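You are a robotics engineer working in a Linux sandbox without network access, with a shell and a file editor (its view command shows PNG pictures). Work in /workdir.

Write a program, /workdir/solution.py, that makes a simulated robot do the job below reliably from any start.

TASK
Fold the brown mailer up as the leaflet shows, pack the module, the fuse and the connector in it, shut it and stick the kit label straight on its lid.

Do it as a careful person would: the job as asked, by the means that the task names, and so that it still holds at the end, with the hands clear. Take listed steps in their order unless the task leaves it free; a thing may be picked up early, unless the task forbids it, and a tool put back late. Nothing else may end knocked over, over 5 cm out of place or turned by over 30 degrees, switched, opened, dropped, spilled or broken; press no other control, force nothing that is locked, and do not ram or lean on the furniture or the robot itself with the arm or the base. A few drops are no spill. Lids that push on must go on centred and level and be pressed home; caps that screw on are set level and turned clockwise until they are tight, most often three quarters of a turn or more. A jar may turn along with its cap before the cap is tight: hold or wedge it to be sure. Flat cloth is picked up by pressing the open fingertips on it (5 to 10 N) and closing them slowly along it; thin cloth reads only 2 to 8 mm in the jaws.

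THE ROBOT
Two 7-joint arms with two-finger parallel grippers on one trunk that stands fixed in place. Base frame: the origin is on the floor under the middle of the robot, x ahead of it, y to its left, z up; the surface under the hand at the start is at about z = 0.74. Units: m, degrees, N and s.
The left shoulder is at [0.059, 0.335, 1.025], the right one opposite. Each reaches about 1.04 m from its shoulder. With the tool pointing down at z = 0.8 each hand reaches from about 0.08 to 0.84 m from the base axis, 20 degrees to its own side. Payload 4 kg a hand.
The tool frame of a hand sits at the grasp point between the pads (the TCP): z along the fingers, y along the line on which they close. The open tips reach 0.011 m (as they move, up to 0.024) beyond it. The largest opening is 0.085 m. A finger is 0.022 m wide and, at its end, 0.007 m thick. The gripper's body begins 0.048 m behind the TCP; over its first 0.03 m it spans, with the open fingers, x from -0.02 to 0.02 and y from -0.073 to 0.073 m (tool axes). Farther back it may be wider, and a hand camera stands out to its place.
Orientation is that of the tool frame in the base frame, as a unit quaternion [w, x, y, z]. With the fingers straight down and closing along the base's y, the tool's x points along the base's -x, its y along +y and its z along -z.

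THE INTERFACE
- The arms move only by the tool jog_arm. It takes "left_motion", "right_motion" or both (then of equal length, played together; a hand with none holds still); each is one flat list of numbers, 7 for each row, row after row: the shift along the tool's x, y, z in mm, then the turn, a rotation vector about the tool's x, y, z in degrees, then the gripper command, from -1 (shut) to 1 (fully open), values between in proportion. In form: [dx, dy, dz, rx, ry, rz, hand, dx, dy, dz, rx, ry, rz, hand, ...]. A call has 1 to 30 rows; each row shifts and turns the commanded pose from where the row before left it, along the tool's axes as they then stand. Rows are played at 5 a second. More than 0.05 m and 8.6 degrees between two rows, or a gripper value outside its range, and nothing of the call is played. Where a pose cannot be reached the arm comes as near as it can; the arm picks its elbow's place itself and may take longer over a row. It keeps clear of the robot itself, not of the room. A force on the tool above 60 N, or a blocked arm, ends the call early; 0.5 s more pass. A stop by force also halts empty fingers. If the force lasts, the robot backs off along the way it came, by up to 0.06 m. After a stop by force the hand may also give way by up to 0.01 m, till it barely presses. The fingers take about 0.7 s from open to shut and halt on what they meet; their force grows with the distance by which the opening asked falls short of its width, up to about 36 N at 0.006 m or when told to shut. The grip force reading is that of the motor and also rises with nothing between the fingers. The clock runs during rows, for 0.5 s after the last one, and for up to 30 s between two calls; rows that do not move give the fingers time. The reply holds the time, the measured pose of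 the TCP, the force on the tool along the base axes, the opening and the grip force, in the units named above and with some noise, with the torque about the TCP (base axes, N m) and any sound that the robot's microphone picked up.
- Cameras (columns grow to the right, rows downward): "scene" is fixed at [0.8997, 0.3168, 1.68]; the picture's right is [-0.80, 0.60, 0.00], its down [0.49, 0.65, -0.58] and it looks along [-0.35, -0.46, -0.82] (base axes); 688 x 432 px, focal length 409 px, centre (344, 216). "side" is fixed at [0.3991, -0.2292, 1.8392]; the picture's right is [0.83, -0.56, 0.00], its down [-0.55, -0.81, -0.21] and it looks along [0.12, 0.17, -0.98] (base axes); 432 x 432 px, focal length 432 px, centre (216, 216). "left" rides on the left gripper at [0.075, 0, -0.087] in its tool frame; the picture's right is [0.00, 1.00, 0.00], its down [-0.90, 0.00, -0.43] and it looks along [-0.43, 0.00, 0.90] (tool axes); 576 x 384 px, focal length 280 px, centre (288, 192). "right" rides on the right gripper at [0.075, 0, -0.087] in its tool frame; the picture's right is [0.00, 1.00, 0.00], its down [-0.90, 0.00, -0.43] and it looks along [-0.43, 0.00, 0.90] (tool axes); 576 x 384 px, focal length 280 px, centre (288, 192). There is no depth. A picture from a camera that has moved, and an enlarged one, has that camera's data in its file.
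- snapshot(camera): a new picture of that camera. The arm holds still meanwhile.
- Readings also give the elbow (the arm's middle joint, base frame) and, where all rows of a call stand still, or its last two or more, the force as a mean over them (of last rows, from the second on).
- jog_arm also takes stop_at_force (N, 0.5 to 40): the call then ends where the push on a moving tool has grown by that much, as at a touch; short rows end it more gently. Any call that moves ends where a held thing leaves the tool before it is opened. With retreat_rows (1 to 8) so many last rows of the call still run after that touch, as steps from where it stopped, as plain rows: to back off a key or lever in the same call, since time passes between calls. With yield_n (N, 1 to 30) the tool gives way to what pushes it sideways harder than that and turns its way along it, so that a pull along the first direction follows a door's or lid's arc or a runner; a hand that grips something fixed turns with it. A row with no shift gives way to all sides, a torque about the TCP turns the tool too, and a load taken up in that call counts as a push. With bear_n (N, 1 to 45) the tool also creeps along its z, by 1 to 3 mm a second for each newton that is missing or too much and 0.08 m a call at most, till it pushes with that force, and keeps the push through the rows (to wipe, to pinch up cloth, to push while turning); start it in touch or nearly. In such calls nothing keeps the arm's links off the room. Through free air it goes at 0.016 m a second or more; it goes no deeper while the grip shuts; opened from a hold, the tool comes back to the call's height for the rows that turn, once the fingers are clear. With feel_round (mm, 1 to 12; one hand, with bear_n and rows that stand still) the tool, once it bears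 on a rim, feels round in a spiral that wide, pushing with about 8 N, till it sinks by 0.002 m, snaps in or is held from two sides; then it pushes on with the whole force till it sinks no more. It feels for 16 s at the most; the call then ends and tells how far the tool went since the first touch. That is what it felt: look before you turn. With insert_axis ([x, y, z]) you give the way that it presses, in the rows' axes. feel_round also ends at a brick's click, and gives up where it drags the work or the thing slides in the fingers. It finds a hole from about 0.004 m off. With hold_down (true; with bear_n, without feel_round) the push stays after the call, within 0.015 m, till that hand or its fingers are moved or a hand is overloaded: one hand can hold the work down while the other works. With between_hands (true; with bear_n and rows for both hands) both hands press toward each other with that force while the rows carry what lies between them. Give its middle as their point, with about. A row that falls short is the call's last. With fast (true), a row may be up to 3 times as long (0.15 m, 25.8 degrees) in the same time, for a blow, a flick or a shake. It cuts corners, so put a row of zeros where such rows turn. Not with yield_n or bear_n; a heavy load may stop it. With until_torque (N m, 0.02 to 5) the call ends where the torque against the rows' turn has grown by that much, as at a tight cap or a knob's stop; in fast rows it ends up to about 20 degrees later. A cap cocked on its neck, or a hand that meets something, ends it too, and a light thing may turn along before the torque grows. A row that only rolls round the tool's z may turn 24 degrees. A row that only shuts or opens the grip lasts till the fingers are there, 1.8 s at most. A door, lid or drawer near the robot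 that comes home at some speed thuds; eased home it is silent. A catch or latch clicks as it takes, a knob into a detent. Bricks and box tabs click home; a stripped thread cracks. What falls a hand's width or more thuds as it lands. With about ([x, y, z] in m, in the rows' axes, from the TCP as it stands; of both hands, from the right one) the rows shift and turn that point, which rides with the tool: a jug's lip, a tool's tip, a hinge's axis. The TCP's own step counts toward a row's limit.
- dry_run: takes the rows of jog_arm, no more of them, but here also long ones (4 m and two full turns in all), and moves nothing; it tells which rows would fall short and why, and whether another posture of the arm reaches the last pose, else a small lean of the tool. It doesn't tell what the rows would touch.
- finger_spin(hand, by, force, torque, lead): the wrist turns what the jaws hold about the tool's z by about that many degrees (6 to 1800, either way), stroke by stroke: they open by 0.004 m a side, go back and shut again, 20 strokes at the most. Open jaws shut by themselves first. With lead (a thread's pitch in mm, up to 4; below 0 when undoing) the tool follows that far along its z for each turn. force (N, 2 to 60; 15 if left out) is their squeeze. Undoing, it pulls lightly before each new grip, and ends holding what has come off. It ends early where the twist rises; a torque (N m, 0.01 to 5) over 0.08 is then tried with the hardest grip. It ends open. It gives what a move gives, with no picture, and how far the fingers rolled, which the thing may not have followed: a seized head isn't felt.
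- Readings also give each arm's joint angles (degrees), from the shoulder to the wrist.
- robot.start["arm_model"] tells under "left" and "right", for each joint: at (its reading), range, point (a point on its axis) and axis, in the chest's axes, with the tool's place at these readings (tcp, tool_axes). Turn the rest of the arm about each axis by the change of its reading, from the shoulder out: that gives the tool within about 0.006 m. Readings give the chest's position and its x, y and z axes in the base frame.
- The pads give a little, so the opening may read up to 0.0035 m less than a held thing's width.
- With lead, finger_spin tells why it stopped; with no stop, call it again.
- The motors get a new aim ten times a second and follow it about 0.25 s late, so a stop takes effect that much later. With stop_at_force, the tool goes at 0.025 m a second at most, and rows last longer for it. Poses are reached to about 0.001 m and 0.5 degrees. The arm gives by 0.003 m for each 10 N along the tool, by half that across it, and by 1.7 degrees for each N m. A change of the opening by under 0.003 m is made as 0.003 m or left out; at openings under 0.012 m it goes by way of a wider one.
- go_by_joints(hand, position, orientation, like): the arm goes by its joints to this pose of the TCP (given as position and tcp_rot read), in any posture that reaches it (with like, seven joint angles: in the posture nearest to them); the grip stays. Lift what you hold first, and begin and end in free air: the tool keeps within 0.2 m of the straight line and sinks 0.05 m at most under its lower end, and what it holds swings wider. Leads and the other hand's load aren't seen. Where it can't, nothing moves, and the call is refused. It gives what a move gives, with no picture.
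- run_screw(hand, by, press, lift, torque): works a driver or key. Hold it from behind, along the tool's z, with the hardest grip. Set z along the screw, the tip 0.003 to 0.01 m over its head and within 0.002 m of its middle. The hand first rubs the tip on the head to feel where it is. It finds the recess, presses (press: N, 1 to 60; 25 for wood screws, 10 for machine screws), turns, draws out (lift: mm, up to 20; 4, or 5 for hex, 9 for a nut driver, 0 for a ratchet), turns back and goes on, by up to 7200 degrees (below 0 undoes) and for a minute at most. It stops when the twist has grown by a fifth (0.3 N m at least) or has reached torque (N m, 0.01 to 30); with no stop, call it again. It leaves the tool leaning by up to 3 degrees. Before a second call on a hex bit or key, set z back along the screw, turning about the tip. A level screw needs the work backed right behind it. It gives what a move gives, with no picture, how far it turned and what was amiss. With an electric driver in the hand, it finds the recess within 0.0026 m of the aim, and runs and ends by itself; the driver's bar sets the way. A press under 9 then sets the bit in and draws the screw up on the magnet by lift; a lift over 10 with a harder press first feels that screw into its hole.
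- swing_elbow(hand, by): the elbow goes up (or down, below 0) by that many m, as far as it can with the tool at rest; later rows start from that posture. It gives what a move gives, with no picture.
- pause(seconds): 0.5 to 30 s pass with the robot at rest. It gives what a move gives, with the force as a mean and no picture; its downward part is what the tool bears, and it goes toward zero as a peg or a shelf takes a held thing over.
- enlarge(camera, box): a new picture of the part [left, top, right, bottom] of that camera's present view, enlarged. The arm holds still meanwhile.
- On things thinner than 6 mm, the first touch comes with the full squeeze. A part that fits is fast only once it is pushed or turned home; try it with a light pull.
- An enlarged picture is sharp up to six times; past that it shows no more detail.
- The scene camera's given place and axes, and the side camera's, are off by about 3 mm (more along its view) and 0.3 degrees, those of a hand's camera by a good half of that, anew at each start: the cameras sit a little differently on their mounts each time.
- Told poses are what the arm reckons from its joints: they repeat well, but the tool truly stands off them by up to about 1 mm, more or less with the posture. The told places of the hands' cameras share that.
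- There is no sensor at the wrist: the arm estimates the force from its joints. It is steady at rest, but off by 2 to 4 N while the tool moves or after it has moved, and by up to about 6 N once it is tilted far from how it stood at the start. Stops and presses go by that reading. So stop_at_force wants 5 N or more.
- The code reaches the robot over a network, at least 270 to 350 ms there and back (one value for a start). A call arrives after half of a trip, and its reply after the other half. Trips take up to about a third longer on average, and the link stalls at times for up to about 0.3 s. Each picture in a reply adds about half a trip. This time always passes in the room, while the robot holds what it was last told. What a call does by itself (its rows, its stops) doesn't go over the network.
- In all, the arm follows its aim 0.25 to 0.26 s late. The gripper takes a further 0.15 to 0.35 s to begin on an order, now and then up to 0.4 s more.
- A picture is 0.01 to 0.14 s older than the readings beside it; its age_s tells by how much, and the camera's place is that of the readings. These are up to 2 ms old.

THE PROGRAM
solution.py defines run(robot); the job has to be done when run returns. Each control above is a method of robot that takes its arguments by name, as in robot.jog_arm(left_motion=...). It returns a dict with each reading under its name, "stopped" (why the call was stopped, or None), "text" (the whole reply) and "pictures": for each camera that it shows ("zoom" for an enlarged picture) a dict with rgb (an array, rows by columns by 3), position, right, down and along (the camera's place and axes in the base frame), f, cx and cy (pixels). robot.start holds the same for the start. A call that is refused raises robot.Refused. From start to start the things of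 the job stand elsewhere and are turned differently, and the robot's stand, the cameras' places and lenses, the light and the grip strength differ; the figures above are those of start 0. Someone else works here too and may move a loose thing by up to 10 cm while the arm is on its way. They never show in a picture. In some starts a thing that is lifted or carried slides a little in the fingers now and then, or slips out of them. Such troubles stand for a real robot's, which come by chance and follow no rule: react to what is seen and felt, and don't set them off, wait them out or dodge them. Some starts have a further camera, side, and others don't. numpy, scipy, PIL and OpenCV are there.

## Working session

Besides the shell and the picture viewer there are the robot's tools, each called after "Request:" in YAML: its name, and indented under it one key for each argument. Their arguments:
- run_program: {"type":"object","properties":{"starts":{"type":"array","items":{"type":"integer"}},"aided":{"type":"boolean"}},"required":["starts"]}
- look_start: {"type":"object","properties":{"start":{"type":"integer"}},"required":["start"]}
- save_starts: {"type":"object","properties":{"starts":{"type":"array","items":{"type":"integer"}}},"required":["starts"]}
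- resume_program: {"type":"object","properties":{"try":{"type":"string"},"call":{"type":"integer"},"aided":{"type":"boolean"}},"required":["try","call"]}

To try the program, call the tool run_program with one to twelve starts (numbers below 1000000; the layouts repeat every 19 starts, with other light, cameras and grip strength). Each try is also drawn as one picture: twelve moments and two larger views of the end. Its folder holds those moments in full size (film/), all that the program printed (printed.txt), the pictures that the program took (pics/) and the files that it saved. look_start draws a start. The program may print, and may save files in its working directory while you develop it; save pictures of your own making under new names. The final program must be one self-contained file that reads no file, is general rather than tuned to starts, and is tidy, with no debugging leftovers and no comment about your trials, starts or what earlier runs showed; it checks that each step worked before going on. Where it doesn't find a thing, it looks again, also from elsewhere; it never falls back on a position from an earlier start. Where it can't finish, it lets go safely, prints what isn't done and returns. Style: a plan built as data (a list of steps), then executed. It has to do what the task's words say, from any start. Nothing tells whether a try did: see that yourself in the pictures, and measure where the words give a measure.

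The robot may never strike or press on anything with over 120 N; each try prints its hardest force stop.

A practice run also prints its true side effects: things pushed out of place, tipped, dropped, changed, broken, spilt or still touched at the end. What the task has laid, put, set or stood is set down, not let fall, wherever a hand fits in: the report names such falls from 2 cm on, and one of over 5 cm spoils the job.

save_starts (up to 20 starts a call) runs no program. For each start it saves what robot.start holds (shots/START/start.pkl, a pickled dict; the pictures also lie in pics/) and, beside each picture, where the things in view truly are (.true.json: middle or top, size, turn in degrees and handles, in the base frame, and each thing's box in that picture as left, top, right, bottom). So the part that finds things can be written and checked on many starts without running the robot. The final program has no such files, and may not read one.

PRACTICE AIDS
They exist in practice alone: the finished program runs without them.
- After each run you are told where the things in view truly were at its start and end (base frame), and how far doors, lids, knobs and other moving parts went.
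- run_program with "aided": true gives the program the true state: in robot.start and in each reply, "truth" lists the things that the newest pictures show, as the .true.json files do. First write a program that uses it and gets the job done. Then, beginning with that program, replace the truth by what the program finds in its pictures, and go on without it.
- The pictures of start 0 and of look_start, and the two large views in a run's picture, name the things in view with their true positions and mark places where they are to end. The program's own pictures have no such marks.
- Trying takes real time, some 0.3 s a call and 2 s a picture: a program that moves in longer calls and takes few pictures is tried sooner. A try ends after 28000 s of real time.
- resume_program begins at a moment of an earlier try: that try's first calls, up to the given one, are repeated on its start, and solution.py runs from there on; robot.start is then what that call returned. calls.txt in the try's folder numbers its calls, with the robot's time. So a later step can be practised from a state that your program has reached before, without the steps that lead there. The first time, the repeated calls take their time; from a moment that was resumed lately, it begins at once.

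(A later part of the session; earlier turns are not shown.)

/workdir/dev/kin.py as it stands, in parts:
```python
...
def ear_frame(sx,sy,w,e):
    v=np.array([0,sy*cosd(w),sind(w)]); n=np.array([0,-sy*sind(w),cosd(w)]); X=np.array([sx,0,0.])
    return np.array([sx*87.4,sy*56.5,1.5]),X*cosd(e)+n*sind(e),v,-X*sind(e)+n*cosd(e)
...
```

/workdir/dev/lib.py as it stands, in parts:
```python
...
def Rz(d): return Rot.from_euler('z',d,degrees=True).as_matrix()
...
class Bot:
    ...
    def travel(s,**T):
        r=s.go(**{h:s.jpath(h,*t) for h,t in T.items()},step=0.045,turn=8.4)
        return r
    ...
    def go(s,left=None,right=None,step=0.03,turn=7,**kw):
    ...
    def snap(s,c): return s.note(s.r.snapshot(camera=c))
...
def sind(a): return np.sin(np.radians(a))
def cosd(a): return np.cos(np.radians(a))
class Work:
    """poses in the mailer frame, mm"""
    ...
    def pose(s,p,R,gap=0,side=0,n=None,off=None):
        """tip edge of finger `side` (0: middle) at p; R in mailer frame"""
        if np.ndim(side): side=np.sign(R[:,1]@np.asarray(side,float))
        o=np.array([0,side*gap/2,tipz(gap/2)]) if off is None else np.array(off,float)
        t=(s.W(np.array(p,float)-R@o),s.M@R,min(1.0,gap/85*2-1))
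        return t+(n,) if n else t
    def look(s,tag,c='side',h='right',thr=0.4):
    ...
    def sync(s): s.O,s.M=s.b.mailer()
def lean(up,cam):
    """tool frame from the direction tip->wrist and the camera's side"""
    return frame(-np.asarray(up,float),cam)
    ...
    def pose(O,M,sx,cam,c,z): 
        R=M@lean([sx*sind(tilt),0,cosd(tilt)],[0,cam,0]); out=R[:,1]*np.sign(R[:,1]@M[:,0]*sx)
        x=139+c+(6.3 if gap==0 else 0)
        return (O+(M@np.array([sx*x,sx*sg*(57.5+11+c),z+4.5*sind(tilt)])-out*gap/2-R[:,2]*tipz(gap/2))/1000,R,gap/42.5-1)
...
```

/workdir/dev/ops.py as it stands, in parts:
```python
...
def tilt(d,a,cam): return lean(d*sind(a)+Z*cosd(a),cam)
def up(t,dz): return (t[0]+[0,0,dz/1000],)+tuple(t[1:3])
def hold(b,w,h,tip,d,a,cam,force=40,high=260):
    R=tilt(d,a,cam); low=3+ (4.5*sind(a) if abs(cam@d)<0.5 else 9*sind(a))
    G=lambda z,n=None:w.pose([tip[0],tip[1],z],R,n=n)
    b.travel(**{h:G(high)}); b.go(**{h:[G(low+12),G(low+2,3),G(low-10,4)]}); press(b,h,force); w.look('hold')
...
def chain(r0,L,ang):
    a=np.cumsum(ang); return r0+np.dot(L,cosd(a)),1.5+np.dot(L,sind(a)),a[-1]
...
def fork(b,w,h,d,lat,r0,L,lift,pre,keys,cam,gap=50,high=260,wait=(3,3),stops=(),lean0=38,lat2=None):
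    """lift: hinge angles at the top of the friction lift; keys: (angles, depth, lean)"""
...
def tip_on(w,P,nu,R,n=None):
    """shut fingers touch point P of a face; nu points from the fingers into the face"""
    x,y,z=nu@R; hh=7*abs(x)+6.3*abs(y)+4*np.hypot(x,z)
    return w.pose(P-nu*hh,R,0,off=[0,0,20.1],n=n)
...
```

View /workdir/start0/pics/000_scene.png

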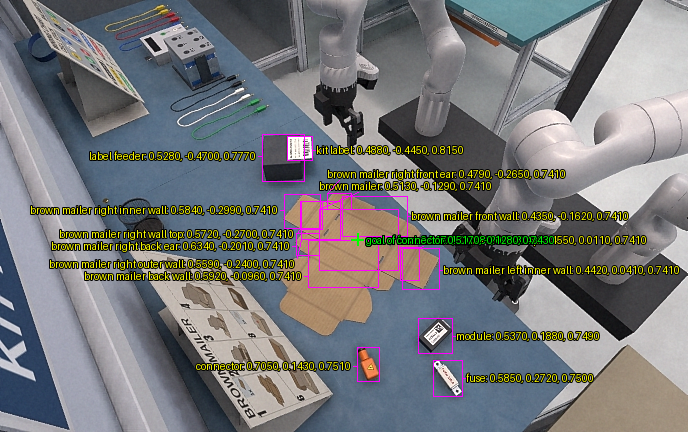

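View /workdir/runs/042_start12/film.png

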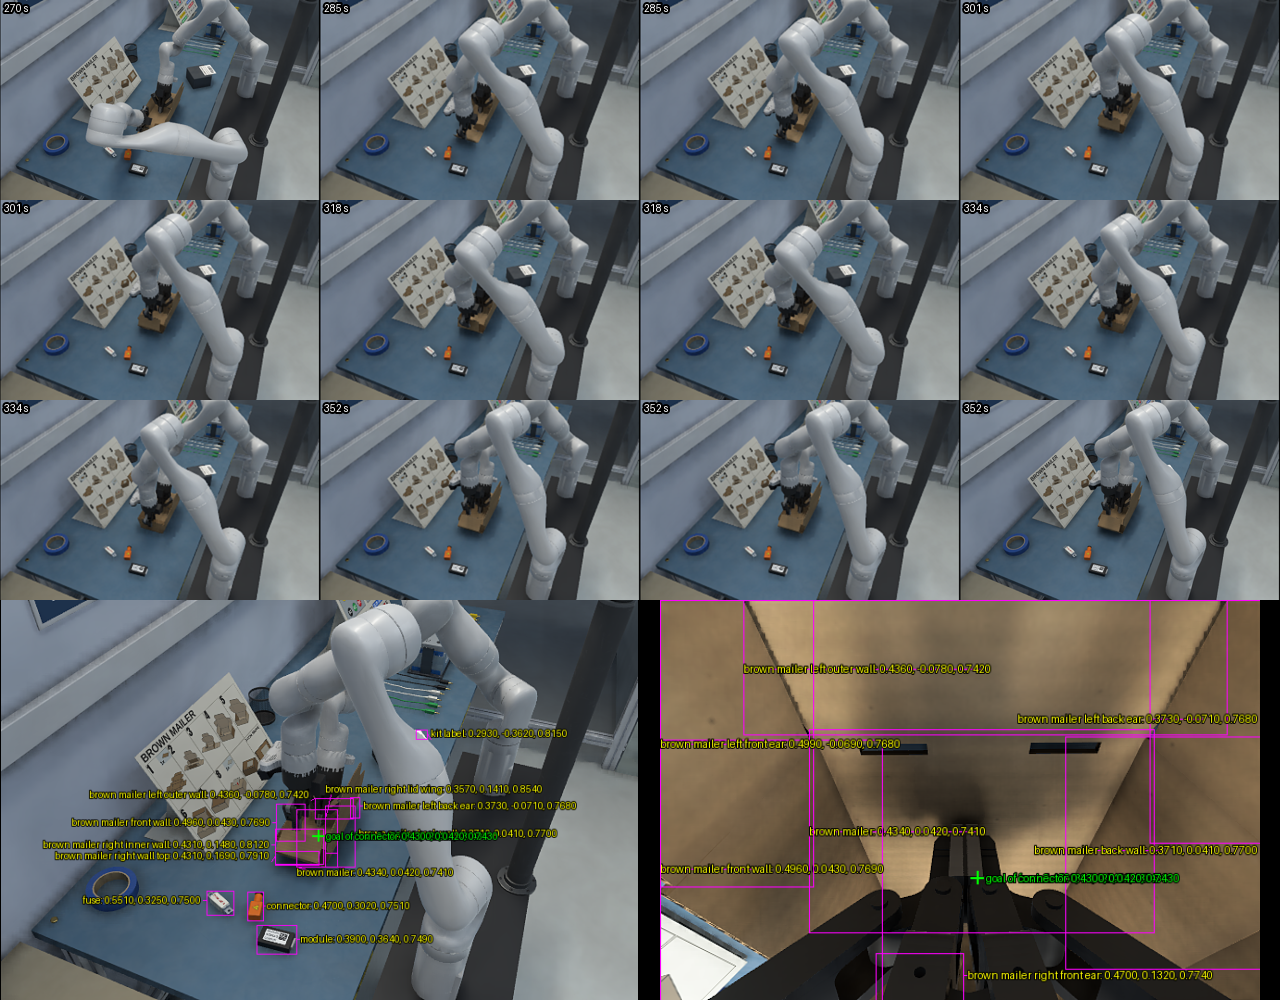

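```bash
cd /workdir; cat runs/041_start12/solution.py; cat runs/041_start12/printed.txt; echo; cat runs/040_start12/solution.py; cat runs/040_start12/printed.txt; tail -5 runs/040_start12/calls.txt
```

```text
import sys; sys.path.insert(0,'/workdir/dev')
from ops import *
def run(robot):
    b=Bot(robot)
    w=Work(b); P=w.pose
    keys=[((0,10,10),12,38),((20,14,14),14,35),((50,14,14),16,15),((70,14,14),16,10),((88,14,14),16,5),((90,30,30),16,10),((90,45,45),16,15)]
    K,seg,G=fork(b,w,'left',X,6*Y,90.8,[58.1,6.8,54.8],(0,30,30),[8,9,9,8],keys,-Y,wait=(3,4),stops=(0.3,0.6),high=100); w.look('held'); b.snap('scene'); b.snap('left')
    b.go(left=seg(K[-1],np.array([70,30,30,16,15]))+seg(np.array([70,30,30,16,15]),np.array([45,20,20,16,15]))); 
    b.go(left=[up(b.cmd['left']+(None,),60)]); w.look('free'); b.snap('left')
edge l:F[10,0,6]e[6,-1,1] r:F[-7,4,37]e[1,-2,19] FW=74 BW=74 LFE=-1 LBE=-1 RBE=88 RFE=89 at=(432,41,91,0)
lifted 0.3 l:F[11,-2,2]e[7,-1,-1] RIW=8 RWT=7
lifted 0.6 RIW=17 RWT=15
lifted 1 l:F[7,0,5]e[4,-1,1] RIW=45 RWT=12
free l:F[1,-1,1]e[1,-1,-1] RIW=24 RWT=1 L=6
under
[20,14,14,14,35] RIW=35 RWT=6 ROW=12 RwW=1
[50,14,14,16,15] RIW=44 RWT=10 ROW=36 at=(433,41,91,0)
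[70,14,14,16,10] RIW=45 RWT=11
[88,14,14,16,5]
[90,30,30,16,10] l:F[0,0,4]e[1,0,-1] RIW=48 RWT=12 ROW=91 RBE=91
[90,45,45,16,15] RIW=80 RWT=14 ROW=92 RBE=97 RFE=96
held RIW=81 RWT=13
free l:F[0,0,1]e[1,0,-2] RIW=46 RWT=2

import sys; sys.path.insert(0,'/workdir/dev')
from ops import *
def run(robot):
    b=Bot(robot)
    w=Work(b); P=w.pose
    b.go(right=[(b.cmd['right'][0]+[0,-0.25,0.0],None)])
    shift(b,w,'left',(0.43,0.04),90)
    b.go(left=[(b.cmd['left'][0]+[0,0.22,0.0],None)])
    hold(b,w,'right',(-35,-5),-X,20,-X,40); w.sync()
    ear(b,w,'left',1,1); ear(b,w,'left',1,-1,first=False); b.snap('scene'); b.snap('left')
pinched l:F[1,0,2]e[0,0,-2] r:F[-1,2,0]e[0,-1,1] FW=81 RFE=-1 LFE=-1 BW=80 L=3 RBE=-1 LBE=-1 at=(418,81,-179,0)
0.003
shifted r:F[-3,-1,0]e[1,0,1] TF=1 BW=78 at=(431,40,90,0)
hold r:F[-9,7,39]e[0,1,19]
ear 45 RBE=40 BW=88
ear 100 l:F[3,0,-1]e[0,0,-1] RBE=98 BW=87
ear 155 l:F[13,-1,3]e[5,1,0] RBE=148 BW=74 RwW=-1 L=6
free l:F[2,0,1]e[1,1,-1] RBE=88 RwW=1 at=(431,40,91,0)
ear 45 RFE=38 FW=89 at=(432,40,91,0)
ear 100 RFE=99 FW=88
ear 155 RFE=150 FW=74
free r:F[-7,4,38]e[0,-1,19] RFE=89 at=(432,41,91,0)
114 270.5 s pause
115 273.4 s jog_arm
116 273.8 s snapshot
117 274.2 s snapshot
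118 274.7 s snapshot
```

```bash
cd /workdir; cat > solution.py <<'E'
import sys; sys.path.insert(0,'/workdir/dev')
from ops import *
def run(robot):
    b=Bot(robot)
    w=Work(b); P=w.pose
    keys=[((10,0,0),15,45),((25,4,4),22,42),((45,4,4),28,30),((75,4,4),33,15),((88,6,6),33,12),((90,45,10),33,12),((90,85,12),33,12)]
    K,seg,G=fork(b,w,'left',X,0*Y,90.8,[58.1,6.8,54.8],(35,0,0),[5.5,5.5],keys,-Y,wait=(3,4),stops=(0.3,0.6),high=100,gap=40); w.look('held'); b.snap('scene'); b.snap('left')
    b.go(left=seg(K[-1],np.array([80,50,5,33,12]))+seg(np.array([80,50,5,33,12]),np.array([45,40,0,30,15]))); 
    b.go(left=[up(b.cmd['left']+(None,),60)]); w.look('free'); b.snap('left')
E
```

```text
(no output)
```

Request:
resume_program:
  try: "runs/040_start12"
  call: 115
  aided: true

```text
start 12: the program ran to its end; ended at 325 s after 34 calls; force stops 0; side effects: bx box is still touched; picture: runs/043_start12/film.png
truly, at the start (base frame, m): brown mailer middle [0.342, 0.019, 0.741], turned -81.0 degrees; module middle [0.39, 0.364, 0.749], turned -174.0 degrees; brown mailer inside top [0.346, 0.02, 0.743], turned -81.0 degrees; fuse middle [0.551, 0.325, 0.75], turned 159.0 degrees; connector middle [0.47, 0.302, 0.751], turned -73.0 degrees; kit label middle [0.293, -0.362, 0.815], turned -51.0 degrees; brown mailer right outer wall middle [0.361, -0.099, 0.741], turned to -0.0 degrees (shut 90.0, open 0.0); brown mailer right back ear middle [0.443, -0.078, 0.741], turned to 0.0 degrees (shut 90.0, open 0.0); brown mailer back wall middle [0.427, 0.033, 0.741], turned to -0.0 degrees (shut 90.0, open 0.0); brown mailer right wall top middle [0.366, -0.131, 0.741], turned to 0.0 degrees (shut 90.0, open 0.0); brown mailer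 right front ear middle [0.277, -0.105, 0.741], turned to -0.0 degrees (shut 90.0, open 0.0); brown mailer front wall middle [0.258, 0.006, 0.741], turned to 0.0 degrees (shut 90.0, open 0.0); brown mailer right inner wall middle [0.371, -0.162, 0.741], turned to 0.0 degrees (shut 90.0, open 0.0); masking tape middle [0.797, 0.385, 0.752], turned -82.0 degrees; brown mailer right lid wing middle [0.526, -0.053, 0.741], turned to 0.0 degrees (shut 90.0, open 0.0); brown mailer lid middle [0.509, 0.046, 0.741], turned to -0.0 degrees (shut 90.0, open 0.0)
truly, at the end (base frame, m): brown mailer middle [0.433, 0.042, 0.741], turned 91.0 degrees; module middle [0.39, 0.364, 0.749], turned -174.0 degrees; brown mailer inside top [0.429, 0.041, 0.743], turned 91.0 degrees; fuse middle [0.551, 0.325, 0.75], turned 159.0 degrees; connector middle [0.47, 0.302, 0.751], turned -73.0 degrees; kit label middle [0.293, -0.362, 0.815], turned -51.0 degrees; brown mailer front wall middle [0.498, 0.043, 0.769], turned to 73.6 degrees (shut 90.0, open 0.0); brown mailer back wall middle [0.369, 0.04, 0.77], turned to 74.5 degrees (shut 90.0, open 0.0); brown mailer left outer wall middle [0.435, -0.078, 0.742], turned to 0.2 degrees (shut 90.0, open 0.0); brown mailer left front ear middle [0.5, -0.07, 0.768], turned to -1.1 degrees (shut 90.0, open 0.0); brown mailer right lid wing middle [0.35, 0.141, 0.853], turned to 1.3 degrees (shut 90.0, open 0.0); brown mailer left back ear middle [0.371, -0.072, 0.768], turned to -0.8 degrees (shut 90.0, open 0.0); brown mailer left wall top middle [0.436, -0.111, 0.742], turned to 0.1 degrees (shut 90.0, open 0.0); brown mailer lid middle [0.352, 0.04, 0.852], turned to 5.9 degrees (shut 90.0, open 0.0); brown mailer left lid wing middle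 [0.354, -0.061, 0.852], turned to 0.0 degrees (shut 90.0, open 0.0); brown mailer right back ear middle [0.391, 0.129, 0.775], turned to 87.6 degrees (shut 90.0, open 0.0)
truly, parts that move: brown mailer right outer wall turns from 90 (shut) to 0 (open) degrees: -0 at the start, -0 to 10 on the way, 0.3 at the end; brown mailer right back ear turns from 90 (shut) to 0 (open) degrees: 0 at the start, 0 to 87.7 on the way, 87.6 at the end; brown mailer back wall turns from 90 (shut) to 0 (open) degrees: -0 at the start, -0 to 74.5 on the way, 74.5 at the end; brown mailer right wall top turns from 90 (shut) to 0 (open) degrees: 0 at the start, 0 to 10.4 on the way, 0.3 at the end; brown mailer right front ear turns from 90 (shut) to 0 (open) degrees: -0 at the start, -0 to 88.7 on the way, 88.6 at the end; brown mailer front wall turns from 90 (shut) to 0 (open) degrees: 0 at the start, 0 to 73.6 on the way, 73.6 at the end; brown mailer right inner wall turns from 90 (shut) to 0 (open) degrees: 0 at the start, 0 to 9.7 on the way, 0.5 at the end; brown mailer right lid wing turns from 90 (shut) to 0 (open) degrees: 0 at the start, 0 to 1.4 on the way, 1.3 at the end
edge l:F[7,0,5]e[4,-2,1] r:F[-7,4,37]e[1,-2,19] FW=74 BW=74 LFE=-1 LBE=-1 RFE=89 at=(432,41,91,0)
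lifted 0.3 l:F[5,-1,0]e[4,-1,0] RIW=6 RWT=6 ROW=4 RBE=88
lifted 0.6 RIW=10 RWT=10 ROW=10
lifted 1 l:F[1,0,0]e[1,-1,0] RIW=0 RWT=0 ROW=1
free L=6
under ROW=0
[25,4,4,22,42] at=(433,41,91,0)
[45,4,4,28,30] RwW=1
[75,4,4,33,15]
[88,6,6,33,12]
[90,45,10,33,12]
[90,85,12,33,12]
held
free at=(433,42,91,0)
```

```bash
cd /workdir; cat >> dev/ops.py <<'E'
def scoop(b,w,h,d,lat,r0,L,rise,pre,cam,gap=40,high=260,lean1=45,verbose=True):
    """friction lift by `rise` mm, then roll the pad under the edge"""
    def G(r,z,t=7,n=None): return w.pose(d*r+lat+Z*z,tilt(d,t,cam),gap,d,n)
    e=r0+sum(L); e1=r0+np.sqrt(sum(L)**2-rise**2)
    b.travel(**{h:G(e+8,high)})
    b.go(**{h:[G(e+8,10),G(e+5,-1,n=3),G(e-pre,-1,n=4)]})
    if verbose: w.look('edge')
    b.go(**{h:[G(e-pre,0,n=2),G(e1-pre,rise,n=6)]})
    if verbose: w.look('lifted')
    b.go(**{h:[G(e1-pre,rise,t) for t in np.linspace(7,lean1,8)[1:]]})
    if verbose: w.look('rolled')
    b.go(**{h:[G(e1-pre-10,rise,lean1,4)]}); w.look('under')
    def on(ang,dep,lam):
        r,z,a=chain(r0,L,ang)
        r,z=r+1.5*sind(a),z-1.5*cosd(a); el=max(a,90-lam)
        return G(r-dep*cosd(el),max(4.5,z-dep*sind(el)),lam)
    def seg(k0,k1):
        k0,k1=np.r_[k0[0],k0[1],k0[2]],np.r_[k1[0],k1[1],k1[2]]
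        n=max(2,int(np.abs(k1-k0).max()/4)); return [on(k[:-2],*k[-2:]) for k in np.linspace(k0,k1,n+1)[1:]]
    return seg,G
E
cat > solution.py <<'E'
import sys; sys.path.insert(0,'/workdir/dev')
from ops import *
def run(robot):
    b=Bot(robot)
    w=Work(b); P=w.pose
    keys=[((8,7,7),20,45),((25,7,7),25,40),((45,4,4),28,30),((75,4,4),33,15),((88,6,6),33,12),((90,45,10),33,12),((90,85,12),33,12)]
    seg,G=scoop(b,w,'left',X,0*Y,90.8,[58.1,6.8,54.8],20,7,-Y,high=100)
    for k0,k1 in zip(keys,keys[1:]):
        b.go(left=seg(k0,k1)); w.look(k1)
    b.r.pause(seconds=4)
    w.look('held'); b.snap('scene'); b.snap('left')
    b.go(left=seg(keys[-1],((80,50,5),33,12))+seg(((80,50,5),33,12),((45,40,0),30,15))); 
    b.go(left=[up(b.cmd['left']+(None,),60)]); w.look('free'); b.snap('left')
E
```

```text
(no output)
```

Request:
resume_program:
  try: "runs/040_start12"
  call: 115
  aided: true

```text
start 12: the program ran to its end; ended at 316 s after 29 calls; force stops 0; side effects: bx box is still touched; picture: runs/044_start12/film.png
truly, at the start (base frame, m): brown mailer middle [0.342, 0.019, 0.741], turned -81.0 degrees; module middle [0.39, 0.364, 0.749], turned -174.0 degrees; brown mailer inside top [0.346, 0.02, 0.743], turned -81.0 degrees; fuse middle [0.551, 0.325, 0.75], turned 159.0 degrees; connector middle [0.47, 0.302, 0.751], turned -73.0 degrees; kit label middle [0.293, -0.362, 0.815], turned -51.0 degrees; brown mailer right outer wall middle [0.361, -0.099, 0.741], turned to -0.0 degrees (shut 90.0, open 0.0); brown mailer right back ear middle [0.443, -0.078, 0.741], turned to 0.0 degrees (shut 90.0, open 0.0); brown mailer back wall middle [0.427, 0.033, 0.741], turned to -0.0 degrees (shut 90.0, open 0.0); brown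 mailer right wall top middle [0.366, -0.131, 0.741], turned to 0.0 degrees (shut 90.0, open 0.0); brown mailer right front ear middle [0.277, -0.105, 0.741], turned to -0.0 degrees (shut 90.0, open 0.0); brown mailer front wall middle [0.258, 0.006, 0.741], turned to 0.0 degrees (shut 90.0, open 0.0); brown mailer right inner wall middle [0.371, -0.162, 0.741], turned to 0.0 degrees (shut 90.0, open 0.0); masking tape middle [0.797, 0.385, 0.752], turned -82.0 degrees; brown mailer right lid wing middle [0.526, -0.053, 0.741], turned to 0.0 degrees (shut 90.0, open 0.0); brown mailer lid middle [0.509, 0.046, 0.741], turned to -0.0 degrees (shut 90.0, open 0.0)
truly, at the end (base frame, m): brown mailer middle [0.434, 0.04, 0.741], turned 91.0 degrees; module middle [0.39, 0.364, 0.749], turned -174.0 degrees; brown mailer inside top [0.43, 0.04, 0.743], turned 91.0 degrees; fuse middle [0.551, 0.325, 0.75], turned 159.0 degrees; connector middle [0.47, 0.302, 0.751], turned -73.0 degrees; kit label middle [0.293, -0.362, 0.815], turned -51.0 degrees; brown mailer front wall middle [0.498, 0.041, 0.769], turned to 74.2 degrees (shut 90.0, open 0.0); brown mailer back wall middle [0.369, 0.039, 0.77], turned to 74.5 degrees (shut 90.0, open 0.0); brown mailer left outer wall middle [0.435, -0.08, 0.742], turned to 0.5 degrees (shut 90.0, open 0.0); brown mailer right inner wall middle [0.432, 0.17, 0.815], turned to 57.3 degrees (shut 90.0, open 0.0); brown mailer left front ear middle [0.5, -0.071, 0.768], turned to -1.1 degrees (shut 90.0, open 0.0); brown mailer right lid wing middle [0.351, 0.139, 0.853], turned to 1.3 degrees (shut 90.0, open 0.0); brown mailer left back ear middle [0.371, -0.073, 0.768], turned to -0.8 degrees (shut 90.0, open 0.0); brown mailer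 left wall top middle [0.436, -0.112, 0.742], turned to 0.0 degrees (shut 90.0, open 0.0); brown mailer right wall top middle [0.432, 0.174, 0.785], turned to 1.5 degrees (shut 90.0, open 0.0); brown mailer lid middle [0.352, 0.039, 0.852], turned to 5.9 degrees (shut 90.0, open 0.0)
truly, parts that move: brown mailer right outer wall turns from 90 (shut) to 0 (open) degrees: -0 at the start, -0.1 to 81 on the way, 44.8 at the end; brown mailer right back ear turns from 90 (shut) to 0 (open) degrees: 0 at the start, 0 to 87.7 on the way, 87.6 at the end; brown mailer back wall turns from 90 (shut) to 0 (open) degrees: -0 at the start, -0 to 74.5 on the way, 74.5 at the end; brown mailer right wall top turns from 90 (shut) to 0 (open) degrees: 0 at the start, 0 to 13.3 on the way, 1.5 at the end; brown mailer right front ear turns from 90 (shut) to 0 (open) degrees: -0 at the start, -0 to 97.2 on the way, 88.7 at the end; brown mailer front wall turns from 90 (shut) to 0 (open) degrees: 0 at the start, 0 to 74.2 on the way, 74.2 at the end; brown mailer right inner wall turns from 90 (shut) to 0 (open) degrees: 0 at the start, 0 to 98.5 on the way, 57.3 at the end; brown mailer right lid wing turns from 90 (shut) to 0 (open) degrees: 0 at the start, 0 to 1.4 on the way, 1.3 at the end
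edge l:F[9,1,6]e[6,-1,1] r:F[-7,4,37]e[1,-2,19] FW=74 BW=74 LFE=-1 LBE=-1 RBE=88 RFE=89 at=(432,41,91,0)
lifted l:F[6,0,2]e[5,-1,-1] RIW=8 RWT=8 ROW=1
rolled ROW=0 L=6
under l:F[21,2,6]e[12,-2,1] RIW=10 at=(433,40,91,0)
((25,7,7),25,40) l:F[3,-1,1]e[1,0,0] RIW=39 LOW=1 ROW=7 at=(433,39,91,0)
((45,4,4),28,30) RIW=44 RWT=10 ROW=23 RwW=1
((75,4,4),33,15) l:F[2,2,1]e[1,0,0] RIW=56 RWT=13 ROW=48
((88,6,6),33,12) RIW=59 ROW=62
((90,45,10),33,12) RIW=74 RWT=12 ROW=73 at=(433,40,91,0)
((90,85,12),33,12) l:F[1,1,7]e[0,0,1] RIW=98 ROW=80 RFE=96
held RWT=11 ROW=81 RFE=97 at=(434,40,91,0)
free l:F[0,1,-1]e[1,0,0] LOW=0 RIW=57 RWT=2
```

```bash
cd /workdir; cat >> dev/ops.py <<'E'
def side_lift(b,w,h,sx,sy=-1,top=32,pre=7,gap=70,high=100,stops=()):
    """friction lift by the inner wall's side edge"""
    def G(r,y,z,t=7,n=None): return w.pose([sx*r,sy*y,z],tilt(sy*Y,t,sx*X),gap,sy*Y,n)
    r=100; y=51.6
    b.travel(**{h:G(90.8+r,y+8,high)})
    b.go(**{h:[G(90.8+r,y+8,10),G(90.8+r,y+5,-1,n=3),G(90.8+r,y-pre,-1,n=4)]}); w.look('edge')
    def at(a,p=pre): return G(90.8+r*cosd(a),y-p,r*sind(a)-1,7+5*a/top)
    for k0,k1 in zip((0,)+stops,stops+(top,)):
        b.go(**{h:[at(k) for k in np.arange(k0,k1+.1,2)[1:]]}); w.look(f'lifted {k1}')
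    b.r.pause(seconds=3)
    b.go(**{h:[at(top*.8),at(top*.6),at(top*.5,0),at(top*.5,-12),up(at(top*.5,-12),60)]}); w.look('free')
E
cat > solution.py <<'E'
import sys; sys.path.insert(0,'/workdir/dev')
from ops import *
def run(robot):
    b=Bot(robot)
    w=Work(b); P=w.pose
    side_lift(b,w,'left',1,stops=(10,20))
    w.sync()
    def G(r,z,t=7,n=None): return w.pose(X*r+Z*z,tilt(X,t,-Y),40,X,n)
    def on(ang,dep,lam):
        r,z,a=chain(90.8,[58.1,6.8,54.8],ang)
        r,z=r+1.5*sind(a),z-1.5*cosd(a); el=max(a,90-lam)
        return G(r-dep*cosd(el),max(4.5,z-dep*sind(el)),lam)
    def seg(k0,k1):
        k0,k1=np.r_[k0[0],k0[1],k0[2]],np.r_[k1[0],k1[1],k1[2]]
        n=max(2,int(np.abs(k1-k0).max()/4)); return [on(k[:-2],*k[-2:]) for k in np.linspace(k0,k1,n+1)[1:]]
    keys=[((10,2,2),18,45),((25,7,7),25,40),((45,4,4),28,30),((75,4,4),33,15),((88,6,6),33,12),((90,45,10),33,12),((90,85,12),33,12)]
    b.travel(left=G(225,70,45)); b.go(left=[G(220,5,45),on(*keys[0])+(4,)]); w.look('under')
    for k0,k1 in zip(keys,keys[1:]):
        b.go(left=seg(k0,k1)); w.look(k1)
    b.r.pause(seconds=4)
    w.look('held'); b.snap('scene'); b.snap('left')
    b.go(left=seg(keys[-1],((80,50,5),33,12))+seg(((80,50,5),33,12),((45,40,0),30,15))); 
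    b.go(left=[up(b.cmd['left']+(None,),60)]); w.look('free'); b.snap('left')
E
```

```text
(no output)
```

Request:
resume_program:
  try: "runs/040_start12"
  call: 115
  aided: true

```text
start 12: the program ran to its end; ended at 332 s after 35 calls; force stops 0; side effects: bx box is still touched; picture: runs/045_start12/film.png
truly, at the start (base frame, m): brown mailer middle [0.342, 0.019, 0.741], turned -81.0 degrees; module middle [0.39, 0.364, 0.749], turned -174.0 degrees; brown mailer inside top [0.346, 0.02, 0.743], turned -81.0 degrees; fuse middle [0.551, 0.325, 0.75], turned 159.0 degrees; connector middle [0.47, 0.302, 0.751], turned -73.0 degrees; kit label middle [0.293, -0.362, 0.815], turned -51.0 degrees; brown mailer right outer wall middle [0.361, -0.099, 0.741], turned to -0.0 degrees (shut 90.0, open 0.0); brown mailer right back ear middle [0.443, -0.078, 0.741], turned to 0.0 degrees (shut 90.0, open 0.0); brown mailer back wall middle [0.427, 0.033, 0.741], turned to -0.0 degrees (shut 90.0, open 0.0); brown mailer right wall top middle [0.366, -0.131, 0.741], turned to 0.0 degrees (shut 90.0, open 0.0); brown mailer right front ear middle [0.277, -0.105, 0.741], turned to -0.0 degrees (shut 90.0, open 0.0); brown mailer front wall middle [0.258, 0.006, 0.741], turned to 0.0 degrees (shut 90.0, open 0.0); brown mailer right inner wall middle [0.371, -0.162, 0.741], turned to 0.0 degrees (shut 90.0, open 0.0); masking tape middle [0.797, 0.385, 0.752], turned -82.0 degrees; brown mailer right lid wing middle [0.526, -0.053, 0.741], turned to 0.0 degrees (shut 90.0, open 0.0); brown mailer lid middle [0.509, 0.046, 0.741], turned to -0.0 degrees (shut 90.0, open 0.0)
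truly, at the end (base frame, m): brown mailer middle [0.432, 0.042, 0.741], turned 92.0 degrees; module middle [0.39, 0.364, 0.749], turned -174.0 degrees; brown mailer inside top [0.428, 0.042, 0.743], turned 92.0 degrees; fuse middle [0.551, 0.325, 0.75], turned 159.0 degrees; connector middle [0.47, 0.302, 0.751], turned -73.0 degrees; kit label middle [0.293, -0.362, 0.815], turned -51.0 degrees; brown mailer front wall middle [0.497, 0.044, 0.769], turned to 73.6 degrees (shut 90.0, open 0.0); brown mailer back wall middle [0.368, 0.04, 0.77], turned to 74.5 degrees (shut 90.0, open 0.0); brown mailer left outer wall middle [0.436, -0.078, 0.742], turned to 0.1 degrees (shut 90.0, open 0.0); brown mailer left front ear middle [0.501, -0.069, 0.768], turned to -1.1 degrees (shut 90.0, open 0.0); brown mailer right lid wing middle [0.348, 0.14, 0.853], turned to 1.3 degrees (shut 90.0, open 0.0); brown mailer left back ear middle [0.372, -0.073, 0.768], turned to -0.8 degrees (shut 90.0, open 0.0); brown mailer left wall top middle [0.437, -0.111, 0.742], turned to 0.1 degrees (shut 90.0, open 0.0); brown mailer lid middle [0.351, 0.039, 0.852], turned to 5.8 degrees (shut 90.0, open 0.0); brown mailer left lid wing middle [0.354, -0.062, 0.852], turned to 0.0 degrees (shut 90.0, open 0.0); brown mailer right back ear middle [0.39, 0.129, 0.775], turned to 87.6 degrees (shut 90.0, open 0.0)
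truly, parts that move: brown mailer right outer wall turns from 90 (shut) to 0 (open) degrees: -0 at the start, -0 to 0.4 on the way, 0.4 at the end; brown mailer right back ear turns from 90 (shut) to 0 (open) degrees: 0 at the start, 0 to 87.7 on the way, 87.6 at the end; brown mailer back wall turns from 90 (shut) to 0 (open) degrees: -0 at the start, -0 to 74.5 on the way, 74.5 at the end; brown mailer right wall top turns from 90 (shut) to 0 (open) degrees: 0 at the start, -0.1 to 0.1 on the way, -0.1 at the end; brown mailer right front ear turns from 90 (shut) to 0 (open) degrees: -0 at the start, -0 to 88.7 on the way, 88.6 at the end; brown mailer front wall turns from 90 (shut) to 0 (open) degrees: 0 at the start, 0 to 73.6 on the way, 73.6 at the end; brown mailer right inner wall turns from 90 (shut) to 0 (open) degrees: 0 at the start, 0 to 0.1 on the way, 0.1 at the end; brown mailer right lid wing turns from 90 (shut) to 0 (open) degrees: 0 at the start, 0 to 1.3 on the way, 1.3 at the end
edge l:F[1,-6,2]e[1,-5,1] r:F[-6,4,37]e[1,-2,19] FW=74 BW=74 LFE=-1 LBE=-1 RFE=89 at=(432,41,91,0)
lifted 10 l:F[0,0,0]e[1,0,0] at=(431,41,92,0)
lifted 20
lifted 32 RBE=88
free L=6 at=(432,41,92,0)
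under
((25,7,7),25,40)
((45,4,4),28,30) RwW=1
((75,4,4),33,15)
((88,6,6),33,12)
((90,45,10),33,12)
((90,85,12),33,12) at=(432,42,92,0)
held
free
```

```bash
cd /workdir; cat >> dev/ops.py <<'E'
def pinch(b,w,h,x,wall,cam,to=88,down=8,high=230):
    def G(a,dz,gap,n=None):
        v=np.array([0,-cosd(a),sind(a)]); return w.pose(np.array([x,-56.5,1.5+dz])+24*v,lean(v,cam),gap,n=n)
    b.travel(**{h:G(wall,high,30)}); b.go(**{h:[G(wall,50,30),G(wall,0,30),G(wall,0,30,1),G(wall,0,0,6)]})
    b.go(**{h:[G(to,0,0,3),G(to,-down,0,3)]}); w.look('pinched'); print(b.last[h+'_finger_gap'])
    return lambda dz,gap=0,n=None,a=to:G(a,dz,gap,n)
def ear2(b,w,h,sx,sy,wall=81,top=155,a=42,r=18,first=True,wait=6,az=0):
    from kin import ear_frame
    R=Rz(-sx*az)@tilt(sx*X,45,-Y)
    def at(e,out=0):
        H,u,v,m=ear_frame(sx,sy,wall,e); return tip_on(w,H+a*u+r*v-(1.5+out)*m,m,R)
    H,u,v,m=ear_frame(sx,sy,wall,0); o=lambda t,dx,dz=0:(t[0]+w.M@np.array([sx*dx,0,dz])/1000,)+t[1:]
    if first: b.travel(**{h:o(at(0,12),60,220)})
    b.go(**{h:[o(at(0,12),50,10),at(0,12)]})
    for e0,e1 in((0,45),(45,100),(100,top)):
        b.go(**{h:[at(e) for e in np.linspace(e0,e1,7)]}); w.look(f'ear {e1}')
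    b.r.pause(seconds=wait)
    b.go(**{h:[at(e) for e in np.linspace(top,85,7)]+[o(at(85),60,10)]}); w.look('free')
def side_fork(w,sx,lat,gap=40):
    def G(r,z,t=7,n=None): return w.pose(sx*X*r+Z*z+lat*Y,tilt(sx*X,t,-Y),gap,sx*X,n)
    def on(ang,dep,lam):
        r,z,a=chain(90.8,[58.1,6.8,54.8],ang)
        r,z=r+1.5*sind(a),z-1.5*cosd(a); el=max(a,90-lam)
        return G(r-dep*cosd(el),max(4.5,z-dep*sind(el)),lam)
    def seg(k0,k1):
        k0,k1=np.r_[k0[0],k0[1],k0[2]],np.r_[k1[0],k1[1],k1[2]]
        n=max(2,int(np.abs(k1-k0).max()/4)); return [on(k[:-2],*k[-2:]) for k in np.linspace(k0,k1,n+1)[1:]]
    return G,on,seg
E
cat > solution.py <<'E'
import sys; sys.path.insert(0,'/workdir/dev')
from ops import *
def run(robot):
    b=Bot(robot)
    w=Work(b); P=w.pose
    b.go(right=[up(b.cmd['right']+(None,),120)]); w.look('off'); w.sync()
    H=pinch(b,w,'right',-55,81,-X); w.sync()
    ear2(b,w,'left',1,1,80,az=20); ear2(b,w,'left',1,-1,88,first=False)
    G,on,seg=side_fork(w,1,-5)
    b.go(right=[H(0,n=2),H(32,n=4)]); w.look('lifted'); b.snap('scene')
    keys=[((5,3,3),22,45),((25,7,7),27,40),((45,4,4),30,30),((75,4,4),33,15),((88,6,6),33,12),((90,45,10),33,12),((90,85,12),33,12)]
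    b.travel(left=G(225,70,45)); b.go(left=[G(222,5,45),on(*keys[0])+(4,)]); w.look('under')
    b.go(right=[H(0,n=4),H(-8,n=2)]); w.look('down')
    for k0,k1 in zip(keys,keys[1:]):
        b.go(left=seg(k0,k1)); w.look(k1)
    b.r.pause(seconds=4)
    w.look('held'); b.snap('scene'); b.snap('left')
    b.go(left=seg(keys[-1],((80,50,5),33,12))+seg(((80,50,5),33,12),((45,40,0),30,15))); 
    b.go(left=[up(b.cmd['left']+(None,),60)]); w.look('free'); b.snap('left')
E
```

```text
(no output)
```

Request:
resume_program:
  try: "runs/040_start12"
  call: 94
  aided: true

```text
start 12: the program ran to its end; ended at 324 s after 55 calls; force stops 0; side effects: bx box front is still touched; picture: runs/046_start12/film.png
truly, at the start (base frame, m): brown mailer middle [0.342, 0.019, 0.741], turned -81.0 degrees; module middle [0.39, 0.364, 0.749], turned -174.0 degrees; brown mailer inside top [0.346, 0.02, 0.743], turned -81.0 degrees; fuse middle [0.551, 0.325, 0.75], turned 159.0 degrees; connector middle [0.47, 0.302, 0.751], turned -73.0 degrees; kit label middle [0.293, -0.362, 0.815], turned -51.0 degrees; brown mailer right outer wall middle [0.361, -0.099, 0.741], turned to -0.0 degrees (shut 90.0, open 0.0); brown mailer right back ear middle [0.443, -0.078, 0.741], turned to 0.0 degrees (shut 90.0, open 0.0); brown mailer back wall middle [0.427, 0.033, 0.741], turned to -0.0 degrees (shut 90.0, open 0.0); brown mailer right wall top middle [0.366, -0.131, 0.741], turned to 0.0 degrees (shut 90.0, open 0.0); brown mailer right front ear middle [0.277, -0.105, 0.741], turned to -0.0 degrees (shut 90.0, open 0.0); brown mailer front wall middle [0.258, 0.006, 0.741], turned to 0.0 degrees (shut 90.0, open 0.0); brown mailer right inner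 wall middle [0.371, -0.162, 0.741], turned to 0.0 degrees (shut 90.0, open 0.0); masking tape middle [0.797, 0.385, 0.752], turned -82.0 degrees; brown mailer right lid wing middle [0.526, -0.053, 0.741], turned to 0.0 degrees (shut 90.0, open 0.0); brown mailer lid middle [0.509, 0.046, 0.741], turned to -0.0 degrees (shut 90.0, open 0.0)
truly, at the end (base frame, m): brown mailer middle [0.431, 0.038, 0.742], turned 90.0 degrees; module middle [0.39, 0.364, 0.749], turned -174.0 degrees; brown mailer inside top [0.427, 0.038, 0.743], turned 90.0 degrees; fuse middle [0.551, 0.325, 0.75], turned 159.0 degrees; connector middle [0.471, 0.302, 0.751], turned -74.0 degrees; kit label middle [0.293, -0.362, 0.815], turned -51.0 degrees; brown mailer front wall middle [0.489, 0.038, 0.77], turned to 87.9 degrees (shut 90.0, open 0.0); brown mailer left front ear middle [0.49, -0.074, 0.769], turned to -1.1 degrees (shut 90.0, open 0.0); brown mailer right inner wall middle [0.431, 0.16, 0.822], turned to 20.5 degrees (shut 90.0, open 0.0); brown mailer left outer wall middle [0.432, -0.082, 0.742], turned to 0.2 degrees (shut 90.0, open 0.0); brown mailer right lid wing middle [0.342, 0.139, 0.851], turned to 0.0 degrees (shut 90.0, open 0.0); brown mailer right wall top middle [0.431, 0.166, 0.79], turned to 30.2 degrees (shut 90.0, open 0.0); brown mailer left wall top middle [0.432, -0.114, 0.742], turned to 0.1 degrees (shut 90.0, open 0.0); brown mailer back wall middle [0.366, 0.038, 0.769], turned to 71.7 degrees (shut 90.0, open 0.0); brown mailer right outer wall middle [0.431, 0.147, 0.764], turned to 51.5 degrees (shut 90.0, open 0.0); brown mailer right back ear middle [0.39, 0.125, 0.776], turned to 91.5 degrees (shut 90.0, open 0.0)
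truly, parts that move: brown mailer right outer wall turns from 90 (shut) to 0 (open) degrees: -0 at the start, -2.9 to 90.6 on the way, 51.5 at the end; brown mailer right back ear turns from 90 (shut) to 0 (open) degrees: 0 at the start, -0.9 to 155.5 on the way, 91.5 at the end; brown mailer back wall turns from 90 (shut) to 0 (open) degrees: -0 at the start, -0 to 83.3 on the way, 71.7 at the end; brown mailer right wall top turns from 90 (shut) to 0 (open) degrees: 0 at the start, 0 to 58.1 on the way, 30.2 at the end; brown mailer right front ear turns from 90 (shut) to 0 (open) degrees: -0 at the start, -1.2 to 154.8 on the way, 91.1 at the end; brown mailer front wall turns from 90 (shut) to 0 (open) degrees: 0 at the start, 0 to 89 on the way, 87.9 at the end; brown mailer right inner wall turns from 90 (shut) to 0 (open) degrees: 0 at the start, 0 to 39.9 on the way, 20.5 at the end; brown mailer right lid wing turns from 90 (shut) to 0 (open) degrees: 0 at the start, 0 to 0 on the way, 0 at the end
off l:F[1,0,1]e[-1,-1,-1] r:F[-2,-1,1]e[0,1,0] L=3 TF=1 FW=81 BW=78 LFE=-1 LBE=-1 at=(431,40,90,0)
pinched r:F[-3,2,16]e[0,0,7] FW=88 BW=77 RFE=-1 at=(431,39,90,0)
0.003
ear 45 r:F[-1,-1,14]e[0,-1,7] RBE=41 FW=89 at=(432,40,89,1)
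ear 100 RBE=100 FW=88 BW=83 at=(432,40,89,0)
ear 155 RBE=155 BW=74 at=(432,40,90,0)
free RBE=92
ear 45 RFE=44 BW=73 at=(431,40,90,0)
ear 100 RFE=99 at=(432,40,90,0)
ear 155 RFE=155
free RFE=91
lifted r:F[-1,-2,0]e[0,1,0] RIW=1 FW=73 ROW=-3 at=(432,38,90,15)
under RWT=1 ROW=3 RBE=91 BW=71 at=(432,37,90,15)
down r:F[-3,1,13]e[0,0,6] RIW=3 RWT=3 FW=88 ROW=6 at=(430,38,90,0)
((25,7,7),27,40) RIW=9 RWT=10 ROW=22 at=(431,38,90,0)
((45,4,4),30,30) RIW=8 RWT=9 ROW=40
((75,4,4),33,15) RIW=5 RWT=6 ROW=74
((88,6,6),33,12) RIW=4 RWT=5 ROW=88
((90,45,10),33,12) l:F[3,1,4]e[-1,0,1] RIW=12 RWT=38 ROW=90 RBE=94
((90,85,12),33,12) l:F[3,1,12]e[-1,0,4] RIW=37 RWT=58 ROW=91 RFE=92 RBE=100
held RIW=40 BW=72
free l:F[0,0,1]e[-1,0,0] RIW=20 RWT=30 ROW=52 RBE=92
```

```bash
cd /workdir; cat runs/039_start12/solution.py; cat runs/039_start12/printed.txt; cat runs/032_start12/solution.py;  cat runs/032_start12/printed.txt; cat > solution.py <<'E'
import sys; sys.path.insert(0,'/workdir/dev')
from ops import *
def run(robot):
    b=Bot(robot)
    w=Work(b); P=w.pose
    hold(b,w,'right',(60,13),X,30,-Y,50); w.sync()
    def S(a,lam,out=0,r=45,n=None):
        x,z=56.5+r*cosd(a)+(1.5+out)*sind(a),1.5+r*sind(a)-(1.5+out)*cosd(a)
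        return w.pose(-Y*x+Z*z-25*X,tilt(-Y,lam,-X),0,off=[0,0,24.1-2],n=n)
    b.travel(left=up(S(81,30,15),150)); b.go(left=[S(81,30,15)])
    b.go(left=[S(a,30,5) for a in range(85,131,5)]); w.look(130)
    for a in (140,145,150,155,160,165,170,175):
        b.go(left=[S(a,30,3,n=3)]); w.look(a)
        if abs(b.last['left_force'][2])>35: break
    b.r.pause(seconds=6); w.look('held'); b.snap('left')
    b.go(left=[S(k,30,5) for k in range(a,70,-5)]); w.look('free')
E
```

```text
import sys; sys.path.insert(0,'/workdir/dev')
from ops import *
def run(robot):
    b=Bot(robot)
    w=Work(b); P=w.pose
    hold(b,w,'right',(60,13),X,30,-Y,50); w.sync()
    keys=[((15,),12,38),((45,),12,20),((90,),12,5),((110,),12,15),((141,),12,40)]
    K,seg,G=fork(b,w,'left',-Y,25*X,56.5,[57.1],(42,),[14,14,12,7],keys,-X,wait=(3,6),stops=(0.5,),lat2=-25*X); w.look('held'); b.snap('scene')
    b.go(left=seg(K[4],K[3])+seg(K[3],np.array([70,12,10]))); 
    b.go(left=[up(b.cmd['left']+(None,),100)]); w.look('free')
    b.go(left=[up(b.cmd['left']+(None,),120)],right=[up(b.cmd['right']+(None,),30),up(b.cmd['right']+(None,),280)]); w.look('free')
hold l:F[0,-1,0]e[0,1,0] r:F[8,10,42]e[0,1,19] RBE=-1 BW=81 L=3 LBE=-1 at=(418,81,-179,0)
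edge l:F[-1,-15,5]e[-1,-11,0]
lifted 0.5 l:F[-2,-16,2]e[-1,-10,-2] FW=18
lifted 1 l:F[-1,-9,1]e[-1,-5,-2] FW=38
free l:F[-1,-1,0]e[0,0,0] FW=19 at=(419,81,-179,0)
under r:F[5,9,40]e[-1,1,19]
[45,12,20] l:F[1,-5,0]e[1,-3,-2] FW=40
[90,12,5] l:F[-2,-5,1]e[0,-2,-1] FW=85
[110,12,15] FW=105
[141,12,40] l:F[0,-6,4]e[-1,-2,1] FW=136 RFE=-3 LFE=-3
held FW=137 RFE=-4 LFE=-4 at=(419,81,-180,0)
free l:F[2,0,1]e[0,-1,-1] FW=81 TF=1 at=(420,81,-180,0)
free r:F[-1,2,-1]e[1,0,0] BW=80 RFE=-1 LFE=-1 at=(418,81,-179,0)
import sys; sys.path.insert(0,'/workdir/dev')
from ops import *
def run(robot):
    b=Bot(robot)
    w=Work(b); P=w.pose
    hold(b,w,'left',(0,-25),-Y,50,-X,40,high=120); w.sync()
    keys=[((0,10,0),22,38),((8,20,2),22,45),((30,27,2),22,20),((50,27,2),22,5),((100,27,2),22,0)]
    K,seg,G=fork(b,w,'right',Y,0*X,56.5,[58,109.7,50.1],(5,28,9),4,keys,-X,high=120)
    k=K[-1].copy(); k[:2]=55,10
    b.go(right=seg(K[-1],k)); 
    b.go(right=[up(b.cmd['right']+(None,),60)]); w.look('free')
    S=overfold(b,w,'right',Y,0*X,56.5,50,140)
    b.go(right=[G(230,260,0)])
    b.travel(right=up(S(50,120),150)); b.go(right=[S(50,100),S(50,8)]); w.look('under')
    for a0,a1 in((50,90),(90,120),(120,142)):
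        b.go(right=[S(a) for a in np.linspace(a0,a1,8)]); w.look(a1)
    robot.pause(seconds=6); w.look('held'); b.snap('scene')
    b.go(right=[S(a) for a in np.linspace(142,70,10)]+[S(70,60)]); w.look('free')
hold l F[4,-5,42] e[0,-1,16] r F[-2,1,1] e[1,0,-1] {} ([0.417, 0.08], -179.0, 0)
edge l F[4,-6,42] e[0,0,16] r F[-1,9,6] e[-1,4,1] {} ([0.417, 0.08], -179.0, 0)
lifted l F[3,-6,41] e[0,0,16] r F[-1,9,4] e[0,4,0] {'tuck flap': 8.2, 'lid': 28.7, 'back wall': 3.2} ([0.417, 0.08], -179.0, 0)
free l F[4,-6,42] e[0,0,16] r F[-3,1,0] e[0,0,-1] {'tuck flap': 1.2, 'lid': 11.9} ([0.417, 0.08], -179.0, 0)
under l F[3,-5,42] e[0,0,16] r F[-3,3,0] e[0,-1,0] {'tuck flap': 1.2, 'lid': 11.9} ([0.417, 0.08], -179.0, 0)
[8, 20, 2, 22, 45] l F[3,-5,42] e[0,0,16] r F[-2,4,0] e[0,0,-1] {'tuck flap': 1.4, 'lid': 21.3, 'back wall': 7.0} ([0.417, 0.08], -179.0, 0)
[30, 27, 2, 22, 20] l F[3,-5,41] e[0,0,16] r F[-1,4,1] e[0,0,0] {'tuck flap': 3.8, 'lid': 35.2, 'back wall': 23.1} ([0.417, 0.08], -179.0, 0)
[50, 27, 2, 22, 5] l F[3,-5,41] e[0,0,16] r F[-1,2,2] e[1,0,0] {'tuck flap': 3.7, 'lid': 39.9, 'back wall': 39.6} ([0.417, 0.08], -179.0, 0)
[100, 27, 2, 22, 0] l F[3,-5,41] e[0,0,16] r F[-3,1,2] e[1,0,0] {'tuck flap': 3.4, 'back wall': 90.1, 'lid': 39.6} ([0.417, 0.08], -179.0, 0)
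free l F[2,-4,41] e[0,0,16] r F[-1,1,2] e[0,-1,0] {'tuck flap': 1.5, 'back wall': 46.9, 'lid': 19.8} ([0.417, 0.08], -179.0, 0)
under l F[2,-4,41] e[0,0,16] r F[-2,2,1] e[0,0,-1] {'back wall': 48.6, 'lid': 19.8} ([0.417, 0.08], -179.0, 0)
90 l F[2,-4,41] e[0,0,16] r F[-2,5,-1] e[-1,1,-1] {'back wall': 91.5, 'lid': 19.4} ([0.417, 0.08], -179.0, 0)
120 l F[2,-4,41] e[0,0,16] r F[-2,5,1] e[-1,1,0] {'back wall': 120.0, 'lid': 19.4, 'tuck flap': 1.4} ([0.417, 0.08], -179.0, 0)
142 l F[1,-4,41] e[0,0,16] r F[0,16,12] e[-1,6,4] {'back wall': 138.2, 'lid': -4.8, 'left back ear': -6.4, 'right back ear': -6.4, 'tuck flap': 1.4} ([0.417, 0.08], -179.0, 0)
held l F[1,-4,41] e[0,0,16] r F[0,16,12] e[-1,6,4] {'back wall': 139.3, 'lid': -6.5, 'left back ear': -9.3, 'right back ear': -9.3, 'tuck flap': 1.4} ([0.417, 0.08], -179.0, 0)
free l F[2,-4,41] e[0,0,16] r F[-2,2,1] e[0,-1,-1] {'back wall': 80.8, 'lid': 3.0, 'left back ear': -1.0} ([0.417, 0.08], -179.0, 0)
```

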